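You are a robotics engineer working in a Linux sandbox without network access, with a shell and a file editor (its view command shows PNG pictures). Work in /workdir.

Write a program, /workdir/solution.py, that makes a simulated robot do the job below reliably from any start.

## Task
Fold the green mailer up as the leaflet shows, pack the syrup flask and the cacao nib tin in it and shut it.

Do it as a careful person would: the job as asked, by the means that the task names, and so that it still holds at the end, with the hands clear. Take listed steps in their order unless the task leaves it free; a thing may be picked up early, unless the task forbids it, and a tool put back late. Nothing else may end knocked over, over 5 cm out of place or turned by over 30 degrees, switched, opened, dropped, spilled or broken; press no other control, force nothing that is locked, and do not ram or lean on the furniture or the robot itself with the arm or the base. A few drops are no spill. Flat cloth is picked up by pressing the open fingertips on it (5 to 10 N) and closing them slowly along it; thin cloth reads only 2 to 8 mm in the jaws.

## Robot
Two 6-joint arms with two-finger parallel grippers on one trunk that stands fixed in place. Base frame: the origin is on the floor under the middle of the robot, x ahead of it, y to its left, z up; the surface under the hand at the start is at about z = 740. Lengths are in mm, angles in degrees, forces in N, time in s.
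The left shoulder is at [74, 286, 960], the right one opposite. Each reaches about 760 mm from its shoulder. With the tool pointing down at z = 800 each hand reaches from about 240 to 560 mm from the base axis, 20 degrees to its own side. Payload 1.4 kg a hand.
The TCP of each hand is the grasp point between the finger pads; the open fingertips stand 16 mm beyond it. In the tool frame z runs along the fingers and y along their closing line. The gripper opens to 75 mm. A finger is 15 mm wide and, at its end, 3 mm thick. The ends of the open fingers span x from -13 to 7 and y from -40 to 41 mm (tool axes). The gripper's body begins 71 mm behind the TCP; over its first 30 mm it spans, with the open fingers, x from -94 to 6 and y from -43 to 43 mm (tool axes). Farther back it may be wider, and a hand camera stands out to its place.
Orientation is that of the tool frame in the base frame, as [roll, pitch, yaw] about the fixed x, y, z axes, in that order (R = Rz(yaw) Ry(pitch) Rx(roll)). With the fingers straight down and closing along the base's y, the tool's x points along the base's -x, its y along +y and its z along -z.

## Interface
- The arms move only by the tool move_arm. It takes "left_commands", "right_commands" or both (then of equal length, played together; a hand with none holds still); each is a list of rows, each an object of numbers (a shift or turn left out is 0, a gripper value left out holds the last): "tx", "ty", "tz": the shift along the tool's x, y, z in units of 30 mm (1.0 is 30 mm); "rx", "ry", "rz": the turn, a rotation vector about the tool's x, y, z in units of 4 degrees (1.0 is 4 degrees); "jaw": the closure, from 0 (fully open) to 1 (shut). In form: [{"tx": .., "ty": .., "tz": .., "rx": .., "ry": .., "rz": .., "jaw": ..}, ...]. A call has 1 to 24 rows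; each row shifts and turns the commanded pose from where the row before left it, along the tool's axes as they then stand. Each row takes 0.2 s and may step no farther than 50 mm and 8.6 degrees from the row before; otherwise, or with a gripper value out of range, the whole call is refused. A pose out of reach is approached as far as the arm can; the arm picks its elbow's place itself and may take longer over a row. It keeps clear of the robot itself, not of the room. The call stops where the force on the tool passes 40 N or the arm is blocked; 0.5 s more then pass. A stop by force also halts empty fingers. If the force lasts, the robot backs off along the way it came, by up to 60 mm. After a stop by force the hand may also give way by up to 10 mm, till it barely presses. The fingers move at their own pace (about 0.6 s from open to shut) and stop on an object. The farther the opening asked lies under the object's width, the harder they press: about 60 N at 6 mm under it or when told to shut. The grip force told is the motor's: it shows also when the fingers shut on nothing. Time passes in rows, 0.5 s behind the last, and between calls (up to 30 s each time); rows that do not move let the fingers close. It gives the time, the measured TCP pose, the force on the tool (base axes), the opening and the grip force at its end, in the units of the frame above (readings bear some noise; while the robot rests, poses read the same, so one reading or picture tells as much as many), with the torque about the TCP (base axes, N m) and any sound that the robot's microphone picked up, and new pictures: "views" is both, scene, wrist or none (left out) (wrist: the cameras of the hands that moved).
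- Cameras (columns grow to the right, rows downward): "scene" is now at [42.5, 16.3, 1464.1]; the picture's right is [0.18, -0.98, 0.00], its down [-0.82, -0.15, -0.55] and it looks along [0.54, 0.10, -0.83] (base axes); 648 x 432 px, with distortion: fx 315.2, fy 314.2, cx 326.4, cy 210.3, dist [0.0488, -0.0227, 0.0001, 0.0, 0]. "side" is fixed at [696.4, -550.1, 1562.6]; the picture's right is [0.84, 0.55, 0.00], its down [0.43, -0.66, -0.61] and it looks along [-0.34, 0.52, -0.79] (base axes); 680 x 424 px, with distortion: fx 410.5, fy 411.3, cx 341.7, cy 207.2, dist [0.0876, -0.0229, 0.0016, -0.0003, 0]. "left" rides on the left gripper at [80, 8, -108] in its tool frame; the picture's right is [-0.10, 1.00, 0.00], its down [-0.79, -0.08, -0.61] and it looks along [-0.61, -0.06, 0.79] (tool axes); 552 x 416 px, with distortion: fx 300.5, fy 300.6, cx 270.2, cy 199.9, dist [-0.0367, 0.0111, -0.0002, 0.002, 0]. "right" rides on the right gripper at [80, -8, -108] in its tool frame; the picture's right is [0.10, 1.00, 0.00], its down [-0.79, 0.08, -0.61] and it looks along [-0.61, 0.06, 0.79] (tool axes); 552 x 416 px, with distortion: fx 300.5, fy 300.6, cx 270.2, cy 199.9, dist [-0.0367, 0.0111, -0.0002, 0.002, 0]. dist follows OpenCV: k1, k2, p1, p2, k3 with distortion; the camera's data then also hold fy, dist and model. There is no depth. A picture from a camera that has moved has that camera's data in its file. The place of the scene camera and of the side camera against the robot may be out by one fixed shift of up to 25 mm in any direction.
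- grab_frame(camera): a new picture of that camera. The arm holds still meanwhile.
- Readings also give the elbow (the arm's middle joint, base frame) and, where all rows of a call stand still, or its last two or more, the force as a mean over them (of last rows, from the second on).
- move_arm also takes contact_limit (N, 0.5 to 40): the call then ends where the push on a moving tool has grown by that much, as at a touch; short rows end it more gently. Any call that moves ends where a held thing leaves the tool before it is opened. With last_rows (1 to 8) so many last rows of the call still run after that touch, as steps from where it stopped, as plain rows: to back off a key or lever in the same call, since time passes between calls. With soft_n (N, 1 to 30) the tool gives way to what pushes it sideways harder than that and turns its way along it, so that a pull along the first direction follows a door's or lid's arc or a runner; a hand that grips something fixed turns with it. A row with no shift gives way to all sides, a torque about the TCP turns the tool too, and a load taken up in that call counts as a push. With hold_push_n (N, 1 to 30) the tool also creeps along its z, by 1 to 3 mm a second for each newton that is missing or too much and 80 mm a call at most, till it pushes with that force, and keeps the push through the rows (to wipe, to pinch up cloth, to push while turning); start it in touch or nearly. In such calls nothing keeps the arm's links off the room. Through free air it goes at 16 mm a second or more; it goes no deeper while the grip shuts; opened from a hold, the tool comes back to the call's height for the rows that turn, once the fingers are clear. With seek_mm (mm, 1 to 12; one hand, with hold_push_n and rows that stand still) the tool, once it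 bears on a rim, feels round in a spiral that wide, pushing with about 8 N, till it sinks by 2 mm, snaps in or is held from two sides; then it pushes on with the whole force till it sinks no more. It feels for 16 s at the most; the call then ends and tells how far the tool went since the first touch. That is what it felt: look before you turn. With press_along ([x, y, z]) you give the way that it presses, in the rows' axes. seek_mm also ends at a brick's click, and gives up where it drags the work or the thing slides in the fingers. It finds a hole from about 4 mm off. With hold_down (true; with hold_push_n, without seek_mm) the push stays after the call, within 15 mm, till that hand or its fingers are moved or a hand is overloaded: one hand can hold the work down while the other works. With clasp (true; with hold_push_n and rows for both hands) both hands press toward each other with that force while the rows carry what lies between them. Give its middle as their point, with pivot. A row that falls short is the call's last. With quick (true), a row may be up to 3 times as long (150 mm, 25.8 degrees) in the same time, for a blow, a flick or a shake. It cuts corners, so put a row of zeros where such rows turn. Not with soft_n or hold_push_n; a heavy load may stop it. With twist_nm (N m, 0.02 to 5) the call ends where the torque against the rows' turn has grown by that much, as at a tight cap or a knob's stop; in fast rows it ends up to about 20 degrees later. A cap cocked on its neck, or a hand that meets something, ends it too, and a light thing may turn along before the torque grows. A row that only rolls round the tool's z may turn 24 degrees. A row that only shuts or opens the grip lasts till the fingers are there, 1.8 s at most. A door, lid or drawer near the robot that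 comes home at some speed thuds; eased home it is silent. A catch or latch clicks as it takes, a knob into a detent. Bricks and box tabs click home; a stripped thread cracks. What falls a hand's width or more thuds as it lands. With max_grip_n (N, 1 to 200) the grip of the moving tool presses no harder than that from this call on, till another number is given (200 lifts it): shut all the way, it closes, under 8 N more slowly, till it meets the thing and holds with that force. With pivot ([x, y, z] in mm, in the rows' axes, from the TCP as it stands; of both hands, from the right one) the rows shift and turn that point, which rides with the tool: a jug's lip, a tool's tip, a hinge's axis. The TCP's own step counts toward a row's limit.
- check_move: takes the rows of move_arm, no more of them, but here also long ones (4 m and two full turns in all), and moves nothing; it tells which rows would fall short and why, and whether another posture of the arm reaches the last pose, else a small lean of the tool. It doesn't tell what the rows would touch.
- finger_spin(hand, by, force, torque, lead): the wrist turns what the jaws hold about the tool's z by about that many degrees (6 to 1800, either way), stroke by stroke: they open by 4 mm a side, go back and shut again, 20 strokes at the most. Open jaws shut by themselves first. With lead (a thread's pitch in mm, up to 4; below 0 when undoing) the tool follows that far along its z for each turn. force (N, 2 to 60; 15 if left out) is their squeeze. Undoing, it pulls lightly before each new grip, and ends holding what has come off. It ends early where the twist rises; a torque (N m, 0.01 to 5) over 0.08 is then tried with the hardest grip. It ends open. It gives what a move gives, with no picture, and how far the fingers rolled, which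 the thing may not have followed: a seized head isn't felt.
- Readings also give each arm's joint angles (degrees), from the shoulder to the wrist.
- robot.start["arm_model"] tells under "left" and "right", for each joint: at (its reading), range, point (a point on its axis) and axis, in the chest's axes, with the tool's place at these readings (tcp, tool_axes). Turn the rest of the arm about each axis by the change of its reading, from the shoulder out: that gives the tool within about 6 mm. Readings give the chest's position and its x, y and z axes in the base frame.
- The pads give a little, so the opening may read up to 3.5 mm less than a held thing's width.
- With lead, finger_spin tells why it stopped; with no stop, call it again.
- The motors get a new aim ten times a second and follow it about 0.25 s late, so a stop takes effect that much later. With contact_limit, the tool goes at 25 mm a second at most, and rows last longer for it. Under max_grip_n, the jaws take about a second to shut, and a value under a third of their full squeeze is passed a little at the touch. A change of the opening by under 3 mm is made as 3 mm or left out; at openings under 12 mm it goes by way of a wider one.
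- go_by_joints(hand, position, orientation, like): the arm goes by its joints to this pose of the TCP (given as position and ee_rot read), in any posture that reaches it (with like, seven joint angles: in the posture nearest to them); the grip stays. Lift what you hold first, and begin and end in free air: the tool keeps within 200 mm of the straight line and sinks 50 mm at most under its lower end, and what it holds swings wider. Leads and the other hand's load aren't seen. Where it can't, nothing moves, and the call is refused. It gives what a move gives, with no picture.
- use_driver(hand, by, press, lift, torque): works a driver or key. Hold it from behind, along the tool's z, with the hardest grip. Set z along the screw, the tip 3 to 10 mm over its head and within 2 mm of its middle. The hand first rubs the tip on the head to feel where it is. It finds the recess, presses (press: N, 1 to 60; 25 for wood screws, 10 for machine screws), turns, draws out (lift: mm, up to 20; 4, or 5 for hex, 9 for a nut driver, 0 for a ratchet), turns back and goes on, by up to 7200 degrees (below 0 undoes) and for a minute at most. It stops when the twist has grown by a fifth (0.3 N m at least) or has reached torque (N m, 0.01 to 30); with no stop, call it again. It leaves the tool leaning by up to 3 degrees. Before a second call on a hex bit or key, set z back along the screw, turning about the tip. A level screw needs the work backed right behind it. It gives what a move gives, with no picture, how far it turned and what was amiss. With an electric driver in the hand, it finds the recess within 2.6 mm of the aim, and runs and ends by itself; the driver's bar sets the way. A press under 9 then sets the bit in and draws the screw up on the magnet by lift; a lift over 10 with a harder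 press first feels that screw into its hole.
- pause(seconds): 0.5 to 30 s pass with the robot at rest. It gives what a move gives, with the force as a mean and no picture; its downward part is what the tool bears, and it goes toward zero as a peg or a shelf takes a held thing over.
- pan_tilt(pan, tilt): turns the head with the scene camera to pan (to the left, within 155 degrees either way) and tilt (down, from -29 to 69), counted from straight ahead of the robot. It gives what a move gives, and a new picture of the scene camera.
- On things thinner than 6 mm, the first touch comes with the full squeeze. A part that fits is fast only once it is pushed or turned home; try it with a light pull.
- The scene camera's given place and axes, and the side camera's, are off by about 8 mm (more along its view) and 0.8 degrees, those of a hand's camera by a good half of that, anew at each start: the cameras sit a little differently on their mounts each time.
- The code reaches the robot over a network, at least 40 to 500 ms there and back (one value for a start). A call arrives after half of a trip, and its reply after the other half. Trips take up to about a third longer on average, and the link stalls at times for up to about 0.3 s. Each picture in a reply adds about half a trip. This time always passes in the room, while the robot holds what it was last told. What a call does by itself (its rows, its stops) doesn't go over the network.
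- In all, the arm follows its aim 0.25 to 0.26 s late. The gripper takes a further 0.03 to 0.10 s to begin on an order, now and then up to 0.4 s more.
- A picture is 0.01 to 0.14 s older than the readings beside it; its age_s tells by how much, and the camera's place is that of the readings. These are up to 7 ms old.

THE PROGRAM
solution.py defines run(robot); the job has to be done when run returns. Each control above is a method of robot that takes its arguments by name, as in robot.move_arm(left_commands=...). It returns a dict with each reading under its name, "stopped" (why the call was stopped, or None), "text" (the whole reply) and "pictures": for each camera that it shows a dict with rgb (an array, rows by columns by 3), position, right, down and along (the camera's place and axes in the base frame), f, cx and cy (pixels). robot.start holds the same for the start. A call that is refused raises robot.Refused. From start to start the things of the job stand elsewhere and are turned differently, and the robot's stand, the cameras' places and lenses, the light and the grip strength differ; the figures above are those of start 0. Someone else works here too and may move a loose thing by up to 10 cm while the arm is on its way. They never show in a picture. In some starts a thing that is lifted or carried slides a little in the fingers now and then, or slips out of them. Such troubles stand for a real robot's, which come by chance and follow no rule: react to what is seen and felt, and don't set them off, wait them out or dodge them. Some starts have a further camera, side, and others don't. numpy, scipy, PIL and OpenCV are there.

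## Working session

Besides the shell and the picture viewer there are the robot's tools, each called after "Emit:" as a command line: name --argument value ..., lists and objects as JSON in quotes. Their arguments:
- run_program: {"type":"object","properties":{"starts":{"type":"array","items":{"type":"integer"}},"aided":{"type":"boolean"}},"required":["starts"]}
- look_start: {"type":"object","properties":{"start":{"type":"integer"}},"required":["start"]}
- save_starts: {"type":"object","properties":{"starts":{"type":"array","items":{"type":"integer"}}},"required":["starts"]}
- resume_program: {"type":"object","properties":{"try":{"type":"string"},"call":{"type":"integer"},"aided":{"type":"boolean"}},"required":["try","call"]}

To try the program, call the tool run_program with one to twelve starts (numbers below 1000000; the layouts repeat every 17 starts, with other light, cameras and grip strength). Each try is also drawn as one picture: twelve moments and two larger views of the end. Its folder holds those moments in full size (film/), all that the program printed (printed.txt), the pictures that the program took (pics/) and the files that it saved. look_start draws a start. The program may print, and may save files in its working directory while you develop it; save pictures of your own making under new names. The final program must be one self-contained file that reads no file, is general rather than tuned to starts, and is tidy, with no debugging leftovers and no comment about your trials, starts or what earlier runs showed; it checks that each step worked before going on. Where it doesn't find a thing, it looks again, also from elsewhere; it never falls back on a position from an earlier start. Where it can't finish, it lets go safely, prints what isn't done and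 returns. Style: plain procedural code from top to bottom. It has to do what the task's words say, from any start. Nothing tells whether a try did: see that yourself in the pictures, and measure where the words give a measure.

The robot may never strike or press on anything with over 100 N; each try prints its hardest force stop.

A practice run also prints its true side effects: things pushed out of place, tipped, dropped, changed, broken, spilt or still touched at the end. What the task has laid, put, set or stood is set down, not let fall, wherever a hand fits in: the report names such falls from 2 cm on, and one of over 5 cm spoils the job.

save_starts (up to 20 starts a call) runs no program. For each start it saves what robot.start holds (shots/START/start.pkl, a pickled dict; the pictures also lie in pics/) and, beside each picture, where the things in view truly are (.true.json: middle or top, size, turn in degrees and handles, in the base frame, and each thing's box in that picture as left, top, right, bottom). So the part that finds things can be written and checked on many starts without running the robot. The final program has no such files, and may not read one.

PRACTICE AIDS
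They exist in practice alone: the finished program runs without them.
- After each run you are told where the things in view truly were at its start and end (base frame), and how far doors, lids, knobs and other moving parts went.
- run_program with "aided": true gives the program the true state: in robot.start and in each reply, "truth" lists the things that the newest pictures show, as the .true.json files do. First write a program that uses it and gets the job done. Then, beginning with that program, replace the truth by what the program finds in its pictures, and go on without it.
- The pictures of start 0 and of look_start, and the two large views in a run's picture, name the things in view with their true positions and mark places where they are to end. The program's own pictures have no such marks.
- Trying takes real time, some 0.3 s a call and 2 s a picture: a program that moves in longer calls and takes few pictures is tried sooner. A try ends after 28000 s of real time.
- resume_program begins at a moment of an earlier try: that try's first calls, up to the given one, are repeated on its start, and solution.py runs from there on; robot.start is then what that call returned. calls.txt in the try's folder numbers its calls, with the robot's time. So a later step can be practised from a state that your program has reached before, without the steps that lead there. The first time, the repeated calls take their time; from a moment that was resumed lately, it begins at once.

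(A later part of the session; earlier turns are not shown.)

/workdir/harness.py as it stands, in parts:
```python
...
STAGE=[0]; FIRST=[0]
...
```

```bash
cd /workdir; cat > st.sh <<'EOF'
#!/bin/bash
# st.sh run first last [width]
awk -v a="== STAGE $2 " -v b="== STAGE $(( $3 + 1 )) " 'index($0,a){p=1} index($0,b){p=0} p{print}' runs/$1/out.txt | sed 's/stand_end_walls/sew/; s/amiss/am/; s/cpu [0-9.]*//; s/  */ /g' | cut -c1-${4:-175}
EOF
chmod +x st.sh; for s in 105 109 110 111; do echo "#### $s"; ./st.sh 048_start$s 8 8 | grep "sew\|WITHDRAW\|RESULT\|SURVEY\|wrap:\|click" | head -36; done
```

```text
#### 105
120 SURVEY close_right_wall:551 (372 5 -89) true (373 5 741 -89 0) am 0.00 back 42/45 front 55/54 Lfe 85/84 Lbe 82/79 Rwal 59/60 Rtop -0/-1 Rlin 0/-1 | 
134 SURVEY close_right_wall:565 (371 4 -89) true (374 6 741 -89 0) am 0.00 back 64/65 front 71/70 | 
135 t335 sew:446 l(-72 2 99) lag(0 -2 -1) F(-1 -1 0) o75 | 
136 t336 sew:447 l(-72 2 83) lag(0 -2 -1) F(1 0 0) o75 | 
137 t337 sew:447 l(-72 -1 81) lag(0 -1 1) F(0 1 0) o75 | 
138 t339 sew:448 l(-73 1 69) lag(1 -3 -1) F(-1 -2 10) o74 | 
139 t340 sew:453 l(-74 3 64) lag(2 -9 1) F(-1 2 13) o46 | box=(373 5 741 -89 0) back=74 front=82
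140 SURVEY sew:454 (371 4 -89) true (373 5 741 -89 0) am 0.00 back 74/74 front 83/82 | 
141 t344 sew:453 l(-75 4 59) lag(3 -21 2) F(-1 3 16) o28 | box=(374 5 742 -89 0) back=80 front=89
142 SURVEY sew:454 (372 4 -89) true (374 5 742 -89 0) am 0.01 back 80/80 front 89/89 | 
143 t347 sew:453 l(-76 4 58) lag(4 -28 2) F(1 4 15) o25 | box=(373 5 742 -89 0) front=91
144 SURVEY sew:454 (372 3 -89) true (373 5 742 -89 0) am 0.01 back 81/81 front 91/91 | 
145 t350 sew:453 l(-77 4 57) lag(5 -28 2) F(-2 4 15) o25 | box=(373 5 741 -89 0) Lbe=77 Lfe=82
146 SURVEY sew:454 (372 4 -89) true (373 5 741 -89 0) am 0.01 back 81/81 front 92/92 | 
147 t352 sew:453 l(-77 4 56) lag(5 -28 3) F(0 3 14) o21 | box=(373 5 742 -89 0) back=83
148 SURVEY sew:454 (371 4 -89) true (373 5 742 -89 0) am 0.01 back 83/83 front 92/92 | 
149 t355 sew:453 l(-77 4 57) lag(5 -28 2) F(-1 3 14) o23 | 
150 SURVEY sew:454 (371 4 -89) true (373 5 742 -89 0) am 0.01 back 82/82 front 92/92 | 
 WITHDRAW the end walls do not stand upright
161 SURVEY close_right_wall:551 (373 5 -89) true (373 5 741 -89 0) am 0.00 back 66/65 front 70/70 Lfe 84/84 Lbe 81/78 Rwal 51/56 Rtop 11/-1 Rlin -6/-1 | 
163 t379 sew:446 l(-72 2 101) lag(0 -2 -3) F(-1 -1 2) o75 | 
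164 t380 sew:447 l(-72 1 85) lag(0 -1 -3) F(-1 1 1) o75 | 
165 t382 sew:448 l(-74 1 69) lag(2 -1 -1) F(-2 -1 10) o75 | Lbe=79
166 t383 sew:453 l(-75 3 64) lag(3 -7 1) F(-2 -1 13) o45 | back=77 front=79
167 SURVEY sew:454 (372 5 -89) true (373 5 741 -89 0) am 0.00 back 78/77 front 78/79 | 
168 t386 sew:453 l(-75 4 59) lag(3 -8 2) F(-1 1 17) o28 | back=84 front=84 Rbe=83
169 SURVEY sew:454 (372 5 -89) true (373 5 741 -89 0) am 0.00 back 85/84 front 83/84 | 
170 t389 sew:453 l(-76 3 57) lag(4 -5 2) F(-1 0 18) o24 | back=86 front=86 Rbe=85
171 SURVEY sew:454 (372 5 -89) true (373 5 741 -89 0) am 0.00 back 87/86 front 85/86 | 
172 t392 sew:453 l(-76 2 56) lag(4 -2 3) F(-2 0 19) o22 | back=88
173 SURVEY sew:454 (372 5 -89) true (373 5 741 -89 0) am 0.00 back 89/88 front 85/86 | 
175 t399 wrap:487 r(125 -17 50) lag(0 3 0) F(1 1 0) o58 | Rwal=88 Rbe=89 Rfe=89
176 t401 wrap:488 r(100 -20 51) lag(-1 6 3) F(3 2 1) o58 | Rwal=90 Rtop=45 Rlin=11
177 t402 wrap:488 r(99 -20 53) lag(-2 6 4) F(3 -1 2) o58 | 
178 t404 wrap:489 r(101 -26 47) lag(-3 12 8) F(0 0 2) o58 | box=(373 5 741 -89 0) Rtop=99 Rlin=17
179 t407 wrap:493 r(97 -20 11) lag(-1 6 2) F(0 0 3) o35 | Rlin=58
#### 109
127 SURVEY close_right_wall:551 (371 6 -89) true (375 7 741 -89 0) am 0.00 back 43/44 front 54/53 Lfe 87/87 Lbe 83/80 Rwal 57/59 Rtop -3/-1 Rlin 5/-1 | 
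141 SURVEY close_right_wall:565 (370 4 -89) true (375 7 741 -89 0) am 0.00 back 63/64 front 71/70 | 
142 t317 sew:446 l(-72 -3 97) lag(0 3 1) F(0 -1 0) o75 | 
143 t318 sew:447 l(-72 -1 82) lag(0 1 0) F(0 1 1) o75 | 
144 t320 sew:448 l(-71 0 72) lag(-1 0 -4) F(-1 0 8) o75 | 
145 t322 sew:453 l(-71 3 68) lag(-1 -7 -4) F(-2 1 15) o45 | box=(375 6 741 -89 0) back=74 front=82
146 SURVEY sew:454 (370 5 -89) true (375 6 741 -89 0) am 0.00 back 74/74 front 82/82 | 
147 t325 sew:453 l(-71 3 64) lag(-1 -17 -3) F(-1 3 17) o28 | back=80 front=91
148 SURVEY sew:454 (371 5 -89) true (375 6 741 -89 0) am 0.00 back 80/80 front 90/91 | 
149 t328 sew:453 l(-72 4 64) lag(0 -26 -4) F(1 5 15) o25 | box=(375 7 742 -89 0) Lbe=77 back=78 Lfe=85
150 SURVEY sew:454 (370 5 -89) true (375 7 742 -89 0) am 0.00 back 79/78 front 91/92 | 
151 t330 sew:453 l(-72 3 63) lag(0 -25 -4) F(-1 4 16) o21 | back=64
152 SURVEY sew:454 (370 5 -89) true (375 7 742 -89 0) am 0.00 back 64/64 front 91/92 | 
 WITHDRAW the end walls do not stand upright
163 SURVEY close_right_wall:551 (366 4 -89) true (367 5 741 -89 0) am 0.00 back 62/60 front 81/70 Lfe 82/86 Lbe 81/78 Rwal 47/56 Rtop -7/-1 Rlin 23/-1 | 
173 SURVEY close_right_wall:565 (365 4 -89) true (368 5 741 -89 0) am 0.00 back 65/64 front 70/70 | 
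174 t369 sew:446 l(-72 -3 96) lag(0 3 2) F(0 1 0) o75 | 
175 t370 sew:447 l(-71 -1 83) lag(-1 1 -1) F(-1 0 1) o75 | 
176 t372 sew:448 l(-72 1 71) lag(0 -1 -3) F(-3 -1 12) o74 | Lbe=82
177 t374 sew:453 l(-71 2 68) lag(-1 -6 -3) F(-1 2 14) o46 | Lbe=80 back=76 front=80
178 SURVEY sew:454 (365 4 -89) true (368 5 741 -89 0) am 0.00 back 77/76 front 78/80 | 
179 t376 sew:453 l(-71 4 64) lag(-1 -10 -3) F(-1 0 16) o28 | back=84 front=87
180 SURVEY sew:454 (365 4 -89) true (368 5 741 -89 0) am 0.00 back 84/84 front 85/87 | 
181 t378 sew:453 l(-72 2 61) lag(0 -9 -1) F(-2 2 18) o24 | back=86 front=89
182 SURVEY sew:454 (365 4 -89) true (368 5 741 -89 0) am 0.00 back 86/86 front 87/89 | 
184 t384 wrap:487 r(124 -15 49) lag(1 1 1) F(2 -1 1) o58 | Rwal=89 Rbe=89
185 t386 wrap:488 r(99 -18 52) lag(0 4 2) F(3 1 2) o58 | Rlin=11 Rtop=48 Rfe=90
186 t388 wrap:489 r(98 -25 50) lag(0 11 5) F(1 -3 3) o58 | box=(368 5 741 -89 0) Rlin=19 Rtop=98
187 t390 wrap:493 r(95 -18 13) lag(1 4 0) F(0 0 1) o35 | Rlin=60
188 t391 wrap:494 r(96 -19 12) lag(0 5 1) F(0 -1 2) o35 | 
189 t392 wrap:494 r(97 -19 11) lag(-1 9 3) F(-1 -1 0) o35 | box=(368 5 742 -89 0)
190 t393 wrap:494 r(98 -18 10) lag(-2 13 6) F(0 -2 2) o35 | box=(368 5 741 -89 0)
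191 t394 wrap:497 r(92 -15 13) lag(-1 10 3) F(-1 -1 1) o8 | box=(368 6 741 -89 0) Rlin=111 Rtop=70
193 t398 sink_tabs:516 r(85 -10 13) lag(6 6 3) F(-1 0 19) o9 | Rlin=100 Rtop=81 !! click, click
198 SURVEY roll_wall:542 (365 5 -89) true (368 6 741 -89 0) am 0.00 Rwal 89/90 Rtop 27/81 Rlin 84/98 | 
== RESULT 8 close_right_wall True | box=(367 3 741 -88 0) syrup=(416 426 751 136 0) cacao=(389 -420 750 63 0) Rlin=89 Rtop=90 Rwal=90 Rfe=90 Rbe=90 Lbe=80 back=88 lid=-1 Lfe=8
#### 110
130 SURVEY close_right_wall:551 (374 5 -90) true (376 3 741 -90 0) am 0.00 back 43/44 front 54/53 Lfe 87/86 Lbe 81/79 Rwal 58/59 Rtop 0/-1 Rlin 0/-1 | 
144 SURVEY close_right_wall:565 (373 4 -90) true (376 3 741 -90 0) am 0.01 back 63/64 front 71/70 | 
145 t324 sew:446 l(-73 -3 98) lag(1 3 0) F(0 -1 0) o75 | 
146 t325 sew:447 l(-72 0 83) lag(0 0 -1) F(0 -2 0) o75 | 
147 t327 sew:448 l(-76 1 68) lag(4 -1 0) F(-1 -2 11) o75 | 
148 t329 sew:453 l(-74 2 62) lag(2 -6 3) F(-1 2 14) o46 | back=75 front=82
149 SURVEY sew:454 (372 4 -90) true (376 3 741 -90 0) am 0.01 back 74/75 front 82/82 | 
150 t332 sew:453 l(-76 3 58) lag(4 -17 3) F(0 3 14) o29 | box=(375 3 742 -90 0) back=80 front=90
151 SURVEY sew:454 (373 3 -90) true (375 3 742 -90 0) am 0.01 back 79/80 front 90/90 | 
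152 t336 sew:453 l(-76 2 57) lag(4 -24 3) F(-2 4 13) o26 | box=(374 2 741 -90 0) Lbe=78
153 SURVEY sew:454 (371 4 -90) true (374 2 741 -90 0) am 0.01 back 80/81 front 92/91 | 
154 t338 sew:453 l(-76 4 57) lag(4 -26 3) F(-1 4 15) o26 | box=(374 2 742 -90 0) front=92
155 SURVEY sew:454 (371 3 -90) true (374 2 742 -90 0) am 0.01 back 80/81 front 92/92 | 
156 t340 sew:453 l(-76 3 55) lag(4 -25 4) F(-1 4 14) o22 | box=(373 2 741 -90 0) back=82
157 SURVEY sew:454 (370 3 -90) true (373 2 741 -90 0) am 0.01 back 82/82 front 93/92 | 
158 t342 sew:453 l(-76 4 56) lag(4 -26 3) F(0 5 14) o24 | 
159 SURVEY sew:454 (370 4 -90) true (373 2 741 -90 0) am 0.01 back 81/81 front 92/91 | 
 WITHDRAW the end walls do not stand upright
170 SURVEY close_right_wall:551 (373 4 -90) true (373 2 741 -90 0) am 0.00 back 65/65 front 69/70 Lfe 86/86 Lbe 82/80 Rwal 50/54 Rtop 1/-1 Rlin 5/-1 | 
172 t363 sew:446 l(-72 1 99) lag(0 -1 -1) F(0 0 1) o75 | 
173 t364 sew:447 l(-72 0 84) lag(0 0 -2) F(0 0 0) o75 | 
174 t366 sew:448 l(-74 1 68) lag(2 -1 0) F(-2 -2 10) o75 | box=(373 2 742 -90 0)
175 t367 sew:453 l(-74 1 62) lag(2 -5 3) F(-2 1 12) o46 | box=(373 2 741 -90 0) back=78 front=78
176 SURVEY sew:454 (372 5 -90) true (373 2 741 -90 0) am 0.00 back 78/78 front 77/78 | 
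177 t370 sew:453 l(-75 2 57) lag(3 -4 4) F(-1 0 15) o28 | back=85 front=85 Rbe=83
178 SURVEY sew:454 (372 5 -90) true (373 2 741 -90 0) am 0.00 back 85/85 front 84/85 | 
179 t373 sew:453 l(-76 2 55) lag(4 -3 5) F(-1 0 16) o24 | 
180 SURVEY sew:454 (372 5 -90) true (373 2 741 -90 0) am 0.00 back 87/86 front 85/86 | 
182 t379 wrap:487 r(124 -17 49) lag(1 3 1) F(1 0 -2) o58 | Rbe=90 Rwal=90 Rfe=90 Rtop=1 Rlin=0
183 t381 wrap:488 r(98 -19 52) lag(1 5 2) F(3 1 0) o58 | box=(373 2 743 -90 1) Lfe=88 Rtop=48 Rlin=11
184 t383 wrap:489 r(99 -25 51) lag(-1 11 4) F(2 -3 3) o58 | box=(373 2 741 -90 0) Rtop=99 Rlin=17
185 t385 wrap:493 r(96 -18 14) lag(0 4 -1) F(-1 0 4) o36 | Rlin=58
186 t386 wrap:494 r(97 -18 13) lag(-1 4 0) F(1 -1 1) o36 | 
187 t387 wrap:494 r(98 -19 13) lag(-2 9 0) F(-1 0 0) o36 | 
188 t388 wrap:494 r(98 -15 12) lag(-2 10 1) F(0 -1 1) o35 | Rtop=92 Rlin=65
189 t390 wrap:497 r(93 -14 13) lag(-2 9 0) F(0 -2 1) o8 | box=(374 3 741 -90 0) Lbe=82 Rtop=71 Rlin=109
#### 111
122 SURVEY close_right_wall:551 (371 6 -89) true (373 5 741 -89 0) am 0.00 back 43/46 front 56/54 Lfe 86/85 Lbe 83/81 Rwal 59/60 Rtop 5/-1 Rlin -6/-1 | 
136 SURVEY close_right_wall:565 (371 6 -89) true (373 5 741 -89 0) am 0.00 back 65/65 front 72/71 | 
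137 t342 sew:446 l(-73 0 98) lag(1 0 0) F(0 0 0) o75 | 
138 t343 sew:447 l(-72 1 83) lag(0 -1 -1) F(0 -1 1) o75 | 
139 t345 sew:448 l(-74 3 71) lag(2 -3 -3) F(0 1 10) o75 | 
140 t347 sew:453 l(-73 2 67) lag(1 -6 -2) F(-1 2 13) o46 | Lfe=83 Lbe=81 back=77 front=83
141 SURVEY sew:454 (371 6 -89) true (373 5 741 -89 0) am 0.00 back 77/77 front 82/83 | 
142 t350 sew:453 l(-73 4 64) lag(1 -14 -3) F(-1 3 15) o34 | back=81 front=89
143 SURVEY sew:454 (372 5 -89) true (373 5 741 -89 0) am 0.00 back 81/81 front 88/89 | 
144 t354 sew:453 l(-74 5 62) lag(2 -24 -2) F(-1 5 14) o26 | box=(373 5 742 -89 0) Lfe=81 Lbe=79 back=83 front=92
145 SURVEY sew:454 (371 5 -89) true (373 5 742 -89 0) am 0.00 back 84/83 front 92/92 | 
146 t357 sew:453 l(-75 1 62) lag(3 -23 -2) F(0 3 14) o29 | box=(370 5 742 -89 0)
147 SURVEY sew:454 (368 6 -89) true (370 5 742 -89 0) am 0.00 back 82/82 front 91/92 | 
148 t360 sew:453 l(-74 5 63) lag(2 -27 -2) F(0 3 14) o29 | box=(369 5 742 -89 0)
149 SURVEY sew:454 (368 6 -89) true (369 5 742 -89 0) am 0.00 back 82/82 front 91/92 | 
150 t362 sew:453 l(-75 6 63) lag(3 -28 -2) F(-1 3 15) o29 | 
151 SURVEY sew:454 (368 6 -89) true (369 5 742 -89 0) am 0.00 back 82/82 front 92/92 | 
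 WITHDRAW the end walls do not stand upright
162 SURVEY close_right_wall:551 (370 5 -89) true (369 4 741 -89 0) am 0.00 back 67/66 front 69/71 Lfe 80/80 Lbe 80/77 Rwal 49/60 Rtop 39/-1 Rlin -25/-1 | 
164 t388 sew:446 l(-73 2 100) lag(1 -2 -2) F(0 -1 1) o75 | 
165 t389 sew:447 l(-72 0 82) lag(0 0 0) F(-1 -1 2) o75 | 
166 t391 sew:448 l(-73 3 71) lag(1 -3 -3) F(-2 0 10) o74 | back=65
167 t393 sew:453 l(-73 3 67) lag(1 -7 -2) F(-2 0 15) o45 | back=78 front=76
168 SURVEY sew:454 (369 5 -88) true (369 4 741 -89 0) am 0.00 back 79/78 front 75/76 | 
169 t397 sew:453 l(-74 3 61) lag(2 -2 -1) F(-1 -1 20) o26 | box=(369 4 742 -89 0) Lfe=79 Lbe=75 back=88 front=82
170 SURVEY sew:454 (369 5 -88) true (369 4 742 -89 0) am 0.00 back 89/88 front 80/82 | 
171 t401 sew:453 l(-74 1 59) lag(2 9 0) F(-2 -2 22) o22 | box=(369 4 741 -89 0) back=91 Rbe=88
172 SURVEY sew:454 (369 5 -89) true (369 4 741 -89 0) am 0.00 back 92/91 front 81/83 | 
173 t403 sew:453 l(-74 1 59) lag(2 9 0) F(-2 -3 21) o22 | 
174 SURVEY sew:454 (369 5 -89) true (369 4 741 -89 0) am 0.00 back 92/91 front 81/83 | 
175 t406 sew:453 l(-74 2 59) lag(2 8 0) F(-2 -1 21) o22 | box=(369 4 742 -89 0)
176 SURVEY sew:454 (369 5 -89) true (369 4 742 -89 0) am 0.00 back 92/91 front 81/83 | 
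177 t409 sew:453 l(-74 2 59) lag(2 8 0) F(-2 -2 22) o22 | 
178 SURVEY sew:454 (369 5 -89) true (369 4 742 -89 0) am 0.00 back 92/91 front 81/83 | 
 WITHDRAW the end walls do not stand upright
185 SURVEY close_right_wall:551 (369 5 -89) true (369 4 741 -89 0) am 0.00 back 67/66 front 69/71 Lfe 82/81 Lbe 82/79 Rwal 52/59 Rtop 56/-1 Rlin -52/-1 | 
```

```bash
cd /workdir; for s in 102 106; do echo "#### $s"; ./st.sh 048_start$s 8 8 200 | grep -v "draw_wall\|hold:\|RESEAT" | head -42; done
```

```text
#### 102
== STAGE 8 close_right_wall call 129 t 284.5 real 1049
130 SURVEY close_right_wall:551 (372 7 -89) true (370 1 741 -90 0) am 0.00 back 42/44 front 54/53 Lfe 84/83 Lbe 75/72 Rwal 58/58 Rtop 1/-1 Rlin -3/-1 | 
133 t296 close_right_wall:559 l(-120 3 127) lag(0 -3 -2) F(0 1 2) o30 | 
143 t313 close_right_wall:564 r(215 -15 169) lag(0 1 -4) F(-1 -3 0) o30 | 
144 SURVEY close_right_wall:565 (371 5 -89) true (370 1 741 -90 0) am 0.00 back 63/64 front 71/69 | 
145 t315 sew:446 l(-73 1 99) lag(1 -1 -1) F(-1 -1 0) o75 | 
146 t316 sew:447 l(-74 5 84) lag(2 -5 -2) F(0 -1 1) o75 | 
147 t317 sew:447 l(-74 -3 80) lag(2 -1 2) F(0 1 -1) o75 | 
148 t318 sew:447 l(-74 -4 80) lag(2 3 2) F(-1 0 0) o75 | 
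149 t319 sew:448 l(-75 3 70) lag(3 -4 -2) F(-1 0 9) o75 | 
150 t321 sew:453 l(-75 5 66) lag(3 -10 -1) F(-1 3 12) o46 | box=(370 1 742 -90 0) front=81
151 SURVEY sew:454 (371 5 -89) true (370 1 742 -90 0) am 0.00 back 63/64 front 81/81 | 
 WITHDRAW the end walls do not stand upright
153 
154 t324 withdraw:814 l(-72 2 72) lag(0 3 -2) F(0 -1 0) o66 | box=(345 -7 742 -99 0) Lbe=58 Lfe=75 back=56 front=69
155 t325 withdraw:815 l(-116 5 124) lag(1 0 3) F(1 0 0) o66 | box=(345 -7 741 -99 0) Lbe=60
156 t326 withdraw:816 l(-116 3 161) lag(1 2 4) F(-1 1 -1) o66 | 
157 t330 withdraw:818 l(-336 -74 192) lag(0 -1 3) F(0 0 -1) o66 | 
158 t331 withdraw:814 r(192 -23 189) lag(0 2 -1) F(0 1 0) o50 | 
159 t333 withdraw:815 r(236 -29 245) lag(-1 0 -2) F(0 -1 -1) o50 | 
160 t334 withdraw:816 r(236 -28 245) lag(-1 0 -2) F(-1 -1 -1) o50 | 
161 t336 withdraw:818 r(343 -87 197) lag(0 -1 -2) F(1 0 1) o50 | 
162 SURVEY close_right_wall:551 (350 -2 -98) true (345 -7 741 -99 0) am 0.00 back 57/56 front 96/69 Lfe 75/75 Lbe 63/60 Rwal 51/56 Rtop -7/-1 Rlin 16/-1 | 
165 t346 close_right_wall:559 l(-121 -1 125) lag(1 1 0) F(-1 1 0) o66 | 
171 t356 close_right_wall:564 r(215 -11 172) lag(0 -3 -7) F(0 2 1) o30 | 
172 SURVEY close_right_wall:565 (349 -1 -98) true (346 -7 741 -99 0) am 0.00 back 64/64 front 70/69 | 
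173 t358 sew:446 l(-74 0 98) lag(2 0 0) F(0 0 -1) o75 | 
174 t359 sew:447 l(-74 1 84) lag(2 -1 -2) F(0 0 0) o75 | 
175 t361 sew:448 l(-77 1 67) lag(5 -1 1) F(-1 0 8) o75 | box=(346 -7 742 -99 0)
176 t363 sew:453 l(-77 8 64) lag(5 -12 1) F(0 4 10) o46 | front=83
177 SURVEY sew:454 (349 -2 -98) true (346 -7 742 -99 0) am 0.00 back 64/64 front 82/83 | 
 WITHDRAW the end walls do not stand upright
179 
180 t365 withdraw:814 l(-73 0 68) lag(0 8 -1) F(0 -1 0) o65 | box=(323 -10 741 -107 0) Lbe=54 Lfe=68 back=54 front=71
181 t366 withdraw:815 l(-113 7 123) lag(-3 -3 1) F(0 1 0) o65 | Lbe=60 front=69
182 t367 withdraw:816 l(-114 2 161) lag(-2 2 4) F(0 1 -2) o65 | 
183 t371 withdraw:818 l(-330 -106 193) lag(0 -1 2) F(0 1 0) o65 | 
184 t372 withdraw:814 r(195 -19 191) lag(0 2 0) F(0 0 -1) o50 | 
185 t374 withdraw:815 r(235 -25 248) lag(1 4 -3) F(0 0 -2) o50 | 
186 t375 withdraw:816 r(235 -25 248) lag(1 4 -2) F(0 1 0) o50 | 
187 t377 withdraw:818 r(344 -15 198) lag(0 5 -3) F(0 -2 -1) o50 | 
188 SURVEY close_right_wall:551 (326 -5 -106) true (323 -10 741 -107 0) am 0.00 back 54/54 front 94/69 Lfe 44/68 Lbe 63/60 Rwal 53/55 Rtop -2/-1 Rlin 6/-1 | 
#### 106
== STAGE 8 close_right_wall call 178 t 411.0 real 1490
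179 SURVEY close_right_wall:551 (367 8 -90) true (376 1 741 -91 0) am 0.00 back 44/45 front 55/54 Lfe 84/84 Lbe 81/80 Rwal 59/61 Rtop 3/-1 Rlin -3/-1 | 
182 t424 close_right_wall:559 l(-122 3 126) lag(2 -3 -1) F(-1 0 0) o30 | 
192 t444 close_right_wall:564 r(214 -13 166) lag(1 -1 -1) F(-1 2 0) o30 | 
193 SURVEY close_right_wall:565 (367 8 -90) true (376 1 741 -91 0) am 0.00 back 65/65 front 71/71 | 
194 t447 sew:446 l(-73 1 99) lag(1 -1 -1) F(0 -1 0) o74 | 
195 t448 sew:447 l(-72 1 84) lag(0 -1 -2) F(-1 -1 2) o74 | 
196 t450 sew:448 l(-74 2 72) lag(2 -2 -4) F(-1 0 10) o74 | 
197 t452 sew:453 l(-72 3 68) lag(0 -7 -3) F(1 2 13) o46 | box=(376 1 742 -91 0) Lbe=78 back=76 front=82
198 SURVEY sew:454 (367 8 -90) true (376 1 742 -91 0) am 0.00 back 76/76 front 82/82 | 
199 t456 sew:453 l(-73 4 65) lag(1 -16 -4) F(0 2 14) o34 | Lfe=81 back=80 front=89
200 SURVEY sew:454 (367 8 -90) true (376 1 742 -91 0) am 0.00 back 80/80 front 89/89 | 
201 t459 sew:453 l(-74 2 63) lag(2 -24 -3) F(0 4 14) o26 | box=(372 1 742 -91 0) Lfe=79 Lbe=74 front=92
202 SURVEY sew:454 (363 8 -90) true (372 1 742 -91 0) am 0.00 back 80/80 front 93/92 | 
203 t462 sew:453 l(-74 5 63) lag(2 -27 -3) F(0 4 12) o26 | 
204 SURVEY sew:454 (363 8 -90) true (372 1 742 -91 0) am 0.00 back 79/79 front 92/92 | 
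205 t465 sew:453 l(-75 4 62) lag(3 -26 -3) F(0 4 15) o23 | box=(371 1 742 -91 0) back=65
206 SURVEY sew:454 (362 8 -90) true (371 1 742 -91 0) am 0.00 back 65/65 front 93/92 | 
 WITHDRAW the end walls do not stand upright
208 
209 t469 withdraw:814 l(-73 3 69) lag(2 0 -3) F(0 -1 2) o43 | box=(356 -2 741 -96 0) Lfe=75 Lbe=69 back=58 front=71
210 t470 withdraw:815 l(-114 -2 118) lag(0 3 4) F(1 0 -1) o43 | 
211 t472 withdraw:816 l(-113 -1 162) lag(-1 2 3) F(-1 3 0) o43 | Rwal=59
212 t476 withdraw:818 l(-330 -72 193) lag(-2 -2 2) F(0 2 0) o43 | 
213 t477 withdraw:814 r(193 -12 187) lag(0 -2 -2) F(1 -1 0) o50 | 
214 t479 withdraw:815 r(234 -24 238) lag(2 2 2) F(-1 -1 -1) o50 | 
215 t480 withdraw:816 r(235 -23 238) lag(1 1 2) F(0 0 -1) o50 | 
216 t482 withdraw:818 r(347 -70 196) lag(1 -1 -1) F(0 -1 0) o50 | 
217 SURVEY close_right_wall:551 (351 4 -94) true (356 -2 741 -96 0) am 0.00 back 61/58 front 142/71 Lfe 54/75 Lbe 71/69 Rwal 51/59 Rtop 33/-1 Rlin -22/-1 | 
220 t494 close_right_wall:559 l(-122 2 126) lag(2 -2 -1) F(-1 -1 1) o43 | 
226 t507 close_right_wall:564 r(213 -13 167) lag(2 -1 -2) F(-2 -2 -1) o30 | 
227 SURVEY close_right_wall:565 (350 4 -94) true (356 -2 741 -96 0) am 0.00 back 66/65 front 148/71 | 
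228 t509 sew:446 l(-73 0 98) lag(1 0 0) F(0 3 -2) o75 | 
229 t510 sew:447 l(-72 1 85) lag(0 -1 -3) F(0 -2 1) o75 | 
230 t513 sew:448 l(-73 2 71) lag(1 -2 -3) F(-1 -2 12) o74 | 
231 t515 sew:453 l(-73 2 67) lag(1 -6 -2) F(-1 3 14) o45 | box=(356 -2 742 -96 0) back=78 front=82
232 SURVEY sew:454 (348 5 -94) true (356 -2 742 -96 0) am 0.00 back 79/78 front 81/82 | 
233 t518 sew:453 l(-75 4 63) lag(3 -12 -2) F(-2 3 16) o33 | box=(356 -2 744 -96 2) Lfe=73 Lwal=2 Lbe=68 back=83 front=88
234 SURVEY sew:454 (349 7 -93) true (356 -2 744 -96 2) am 0.00 back 83/83 front 87/88 | 
235 t521 sew:453 l(-76 5 61) lag(4 -16 0) F(-2 4 15) o29 | box=(356 -2 747 -96 3) Lfe=70 Lbe=65 front=91
236 SURVEY sew:454 (351 10 -93) true (356 -2 747 -96 3) am 0.01 back 84/84 front 89/91 | 
237 t524 sew:453 l(-74 6 61) lag(2 -23 -1) F(0 4 15) o29 | box=(355 -2 747 -96 3) back=79
```

```bash
cd /workdir; for s in 114; do echo "#### $s"; ./st.sh 048_start$s 8 8 170 | grep -v "draw_wall\|hold:\|RESEAT\|withdraw:\|sew:44[678]\|sew:453" | head -70; done
```

```text
#### 114
== STAGE 8 close_right_wall call 125 t 278.3 real 982
126 SURVEY close_right_wall:551 (368 6 -90) true (366 3 741 -90 0) am 0.00 back 43/44 front 54/54 Lfe 86/84 Lbe 84/82 Rwal 58/59 Rtop 3/-1 Rlin -3/-1 | 
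129 t290 close_right_wall:559 l(-120 1 127) lag(0 -1 -2) F(0 1 0) o30 | 
139 t308 close_right_wall:564 r(215 -17 163) lag(0 3 2) F(-1 -1 0) o30 | 
140 SURVEY close_right_wall:565 (367 4 -90) true (366 3 741 -90 0) am 0.00 back 62/64 front 72/70 | 
146 SURVEY sew:454 (368 4 -90) true (365 3 741 -90 0) am 0.00 back 63/64 front 87/87 | 
 WITHDRAW the end walls do not stand upright
148 
157 SURVEY close_right_wall:551 (369 6 -90) true (366 4 741 -91 0) am 0.00 back 53/52 front 70/70 Lfe 89/84 Lbe 85/83 Rwal 51/56 Rtop 14/-1 Rlin -10/-1 | 
160 t341 close_right_wall:559 l(-121 3 125) lag(1 -3 0) F(0 0 0) o65 | 
166 t352 close_right_wall:564 r(216 -15 164) lag(-1 1 1) F(-1 0 1) o30 | 
167 SURVEY close_right_wall:565 (369 6 -90) true (366 4 741 -91 0) am 0.00 back 63/64 front 71/70 | 
173 SURVEY sew:454 (369 6 -90) true (366 3 741 -91 0) am 0.00 back 75/75 front 78/79 | 
175 SURVEY sew:454 (369 5 -90) true (366 3 741 -91 0) am 0.00 back 83/83 front 87/88 | 
177 SURVEY sew:454 (369 5 -90) true (366 3 742 -91 0) am 0.00 back 84/84 front 89/90 | 
179 SURVEY sew:454 (369 5 -90) true (366 3 742 -91 0) am 0.00 back 84/84 front 89/91 | 
181 SURVEY sew:454 (369 6 -90) true (366 3 742 -91 0) am 0.00 back 84/83 front 90/92 | 
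183 SURVEY sew:454 (369 6 -90) true (365 3 742 -91 1) am 0.00 back 84/83 front 90/92 | 
184 t374 roll_wall:539 r(233 -18 32) lag(2 4 0) F(-1 -1 1) o20 | box=(365 3 742 -91 0) Rwal=54
185 t377 wrap:487 r(123 -16 50) lag(2 2 0) F(1 0 0) o58 | Rbe=90 Rwal=90 Rfe=90 Rtop=1
186 t378 wrap:488 r(98 -17 54) lag(1 3 0) F(3 0 0) o58 | box=(365 3 743 -91 1) Rlin=11 Rtop=47
187 t380 wrap:489 r(99 -23 51) lag(-1 9 4) F(1 -2 1) o58 | box=(365 3 741 -91 0) Rlin=51 Lbe=77 Rtop=68
188 t383 wrap:493 r(97 -17 13) lag(-1 3 0) F(0 0 2) o35 | box=(365 4 741 -91 0) Rlin=91
189 t384 wrap:494 r(97 -17 11) lag(-1 3 2) F(1 -1 1) o35 | box=(365 4 742 -91 0)
190 t385 wrap:494 r(98 -18 12) lag(-2 7 3) F(0 0 0) o35 | box=(365 3 742 -91 0)
191 t385 wrap:494 r(99 -18 11) lag(-3 11 5) F(0 -2 1) o35 | 
192 t387 wrap:497 r(93 -15 11) lag(-2 8 5) F(0 0 0) o8 | box=(365 4 742 -90 0) Rlin=114 Rtop=66
193 t389 sink_tabs:514 r(89 -10 15) lag(2 3 1) F(-1 0 20) o8 | box=(365 4 741 -90 0)
194 t391 sink_tabs:516 r(89 -10 15) lag(2 3 2) F(0 0 18) o9 | 
195 t393 sink_tabs:516 r(89 -10 12) lag(2 3 4) F(-2 1 16) o9 | 
196 t394 sink_tabs:516 r(89 -11 9) lag(2 4 7) F(-2 2 14) o9 | box=(364 3 741 -90 0)
197 t396 sink_tabs:517 r(93 -11 11) lag(-3 3 4) F(0 0 0) o30 | box=(364 3 742 -90 0) Rlin=110 Rtop=61
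198 t399 sink_tabs:518 r(150 -10 131) lag(0 0 -1) F(0 0 0) o30 | box=(364 3 743 -90 1) Rlin=67 Rwal=61 Rtop=38
199 SURVEY roll_wall:542 (369 7 -89) true (364 3 743 -90 1) am 0.00 Rwal 61/61 Rtop 19/38 Rlin 91/67 | 
200 t403 roll_wall:539 r(235 -14 33) lag(0 0 -1) F(-2 0 1) o20 | box=(364 3 742 -90 0)
201 t406 wrap:487 r(123 -15 51) lag(2 1 -1) F(2 0 0) o58 | Lfe=80 Rbe=84 Rfe=88
202 t407 wrap:488 r(97 -19 51) lag(2 5 3) F(0 1 -1) o58 | box=(363 3 742 -90 0) Rbe=90 Rwal=90 Rfe=90
203 t408 wrap:488 r(98 -20 53) lag(3 6 4) F(1 0 -1) o58 | 
204 t410 wrap:489 r(102 -24 47) lag(-4 10 8) F(1 -2 1) o58 | Rlin=81 Rwal=86 Rtop=45
205 t412 wrap:493 r(98 -19 11) lag(-2 5 2) F(0 0 1) o35 | box=(363 3 741 -90 0) Rlin=102 Rwal=90 Rtop=55
206 t413 wrap:494 r(99 -20 11) lag(-3 6 2) F(1 -2 0) o35 | box=(363 3 742 -90 0)
207 t414 wrap:494 r(99 -19 11) lag(-3 11 5) F(1 -2 1) o35 | 
208 t415 wrap:494 r(99 -14 13) lag(-3 11 5) F(0 -1 0) o35 | box=(364 3 742 -90 0)
209 t417 wrap:497 r(94 -10 13) lag(-3 7 5) F(0 -1 0) o8 | box=(364 3 742 -89 0) Rlin=119 Rtop=61
210 t418 sink_tabs:514 r(91 -8 15) lag(0 5 3) F(0 4 19) o8 | box=(364 3 741 -90 0)
211 t420 sink_tabs:516 r(91 -7 15) lag(0 4 3) F(-1 1 19) o9 | 
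212 t422 sink_tabs:516 r(91 -7 13) lag(0 4 5) F(0 1 16) o9 | Rlin=117
213 t423 sink_tabs:516 r(91 -8 9) lag(0 5 9) F(-2 3 14) o9 | Rtop=63
214 t425 sink_tabs:517 r(95 -11 10) lag(-5 3 5) F(0 0 0) o30 | box=(364 3 742 -90 0) Rlin=113 Rtop=59
215 t428 sink_tabs:518 r(150 -8 132) lag(0 -2 -2) F(0 -1 0) o30 | box=(363 2 743 -89 1) Rlin=71 Rwal=61 Rtop=38
216 SURVEY roll_wall:542 (368 6 -88) true (363 2 743 -89 1) am 0.00 Rwal 59/61 Rtop 40/38 Rlin 75/71 | 
217 t432 roll_wall:539 r(235 -16 33) lag(0 2 -1) F(-1 -1 1) o20 | box=(363 2 743 -90 1) Rfe=88
218 t435 wrap:487 r(124 -16 51) lag(1 2 -1) F(1 2 -2) o58 | Rbe=84
219 t436 wrap:488 r(98 -20 50) lag(1 6 4) F(2 0 -1) o58 | Rbe=89 Rwal=89 Rfe=90
220 t437 wrap:488 r(98 -21 53) lag(2 7 5) F(1 -1 -1) o58 | 
221 t439 wrap:489 r(103 -24 46) lag(-5 10 9) F(1 0 1) o58 | box=(362 2 742 -90 0) Rlin=82 Rwal=87 Rtop=44
222 t442 wrap:493 r(97 -19 11) lag(-1 5 2) F(1 0 2) o35 | box=(362 2 741 -90 0) Rlin=104 Lfe=78 Rwal=90 Rtop=53
223 t442 wrap:494 r(100 -20 9) lag(-4 6 4) F(-1 1 -1) o35 | box=(362 2 742 -90 0)
224 t443 wrap:494 r(100 -19 11) lag(-4 10 6) F(1 -3 1) o35 | box=(363 2 742 -89 0)
225 t444 wrap:494 r(100 -15 13) lag(-4 11 5) F(2 -1 1) o35 | 
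226 t446 wrap:497 r(94 -11 13) lag(-3 8 5) F(0 -1 0) o8 | Rlin=120 Rtop=59
227 t448 sink_tabs:514 r(91 -7 16) lag(0 3 2) F(0 1 21) o8 | box=(363 2 741 -89 0)
228 t450 sink_tabs:516 r(90 -7 17) lag(1 3 2) F(-1 2 20) o9 | Rtop=61
229 t451 sink_tabs:516 r(91 -8 14) lag(0 4 5) F(-1 0 18) o9 | Rlin=118
230 t453 sink_tabs:516 r(91 -9 9) lag(0 5 10) F(-2 2 15) o9 | Rtop=63
231 t454 sink_tabs:517 r(96 -14 7) lag(-6 6 8) F(-1 1 0) o30 | box=(363 2 742 -89 0) Rlin=113 Rtop=59
232 t457 sink_tabs:518 r(151 -9 131) lag(-1 -1 -1) F(-1 -2 1) o30 | box=(363 1 744 -89 1) Rlin=72 Rwal=61 Rtop=38
233 SURVEY roll_wall:542 (367 6 -88) true (363 1 744 -89 1) am 0.00 Rwal 58/61 Rtop 43/38 Rlin 69/72 | 
234 t461 close_right_wall:568 l(-56 -4 63) lag(0 4 1) F(1 -1 2) o23 | box=(362 1 741 -89 0) Lbe=91 back=81 Lfe=98 front=84 Rwal=59
235 t464 close_right_wall:569 l(-149 0 129) lag(-1 0 1) F(1 0 0) o23 | Lbe=83 Lfe=85 Rbe=79 Rfe=86
```

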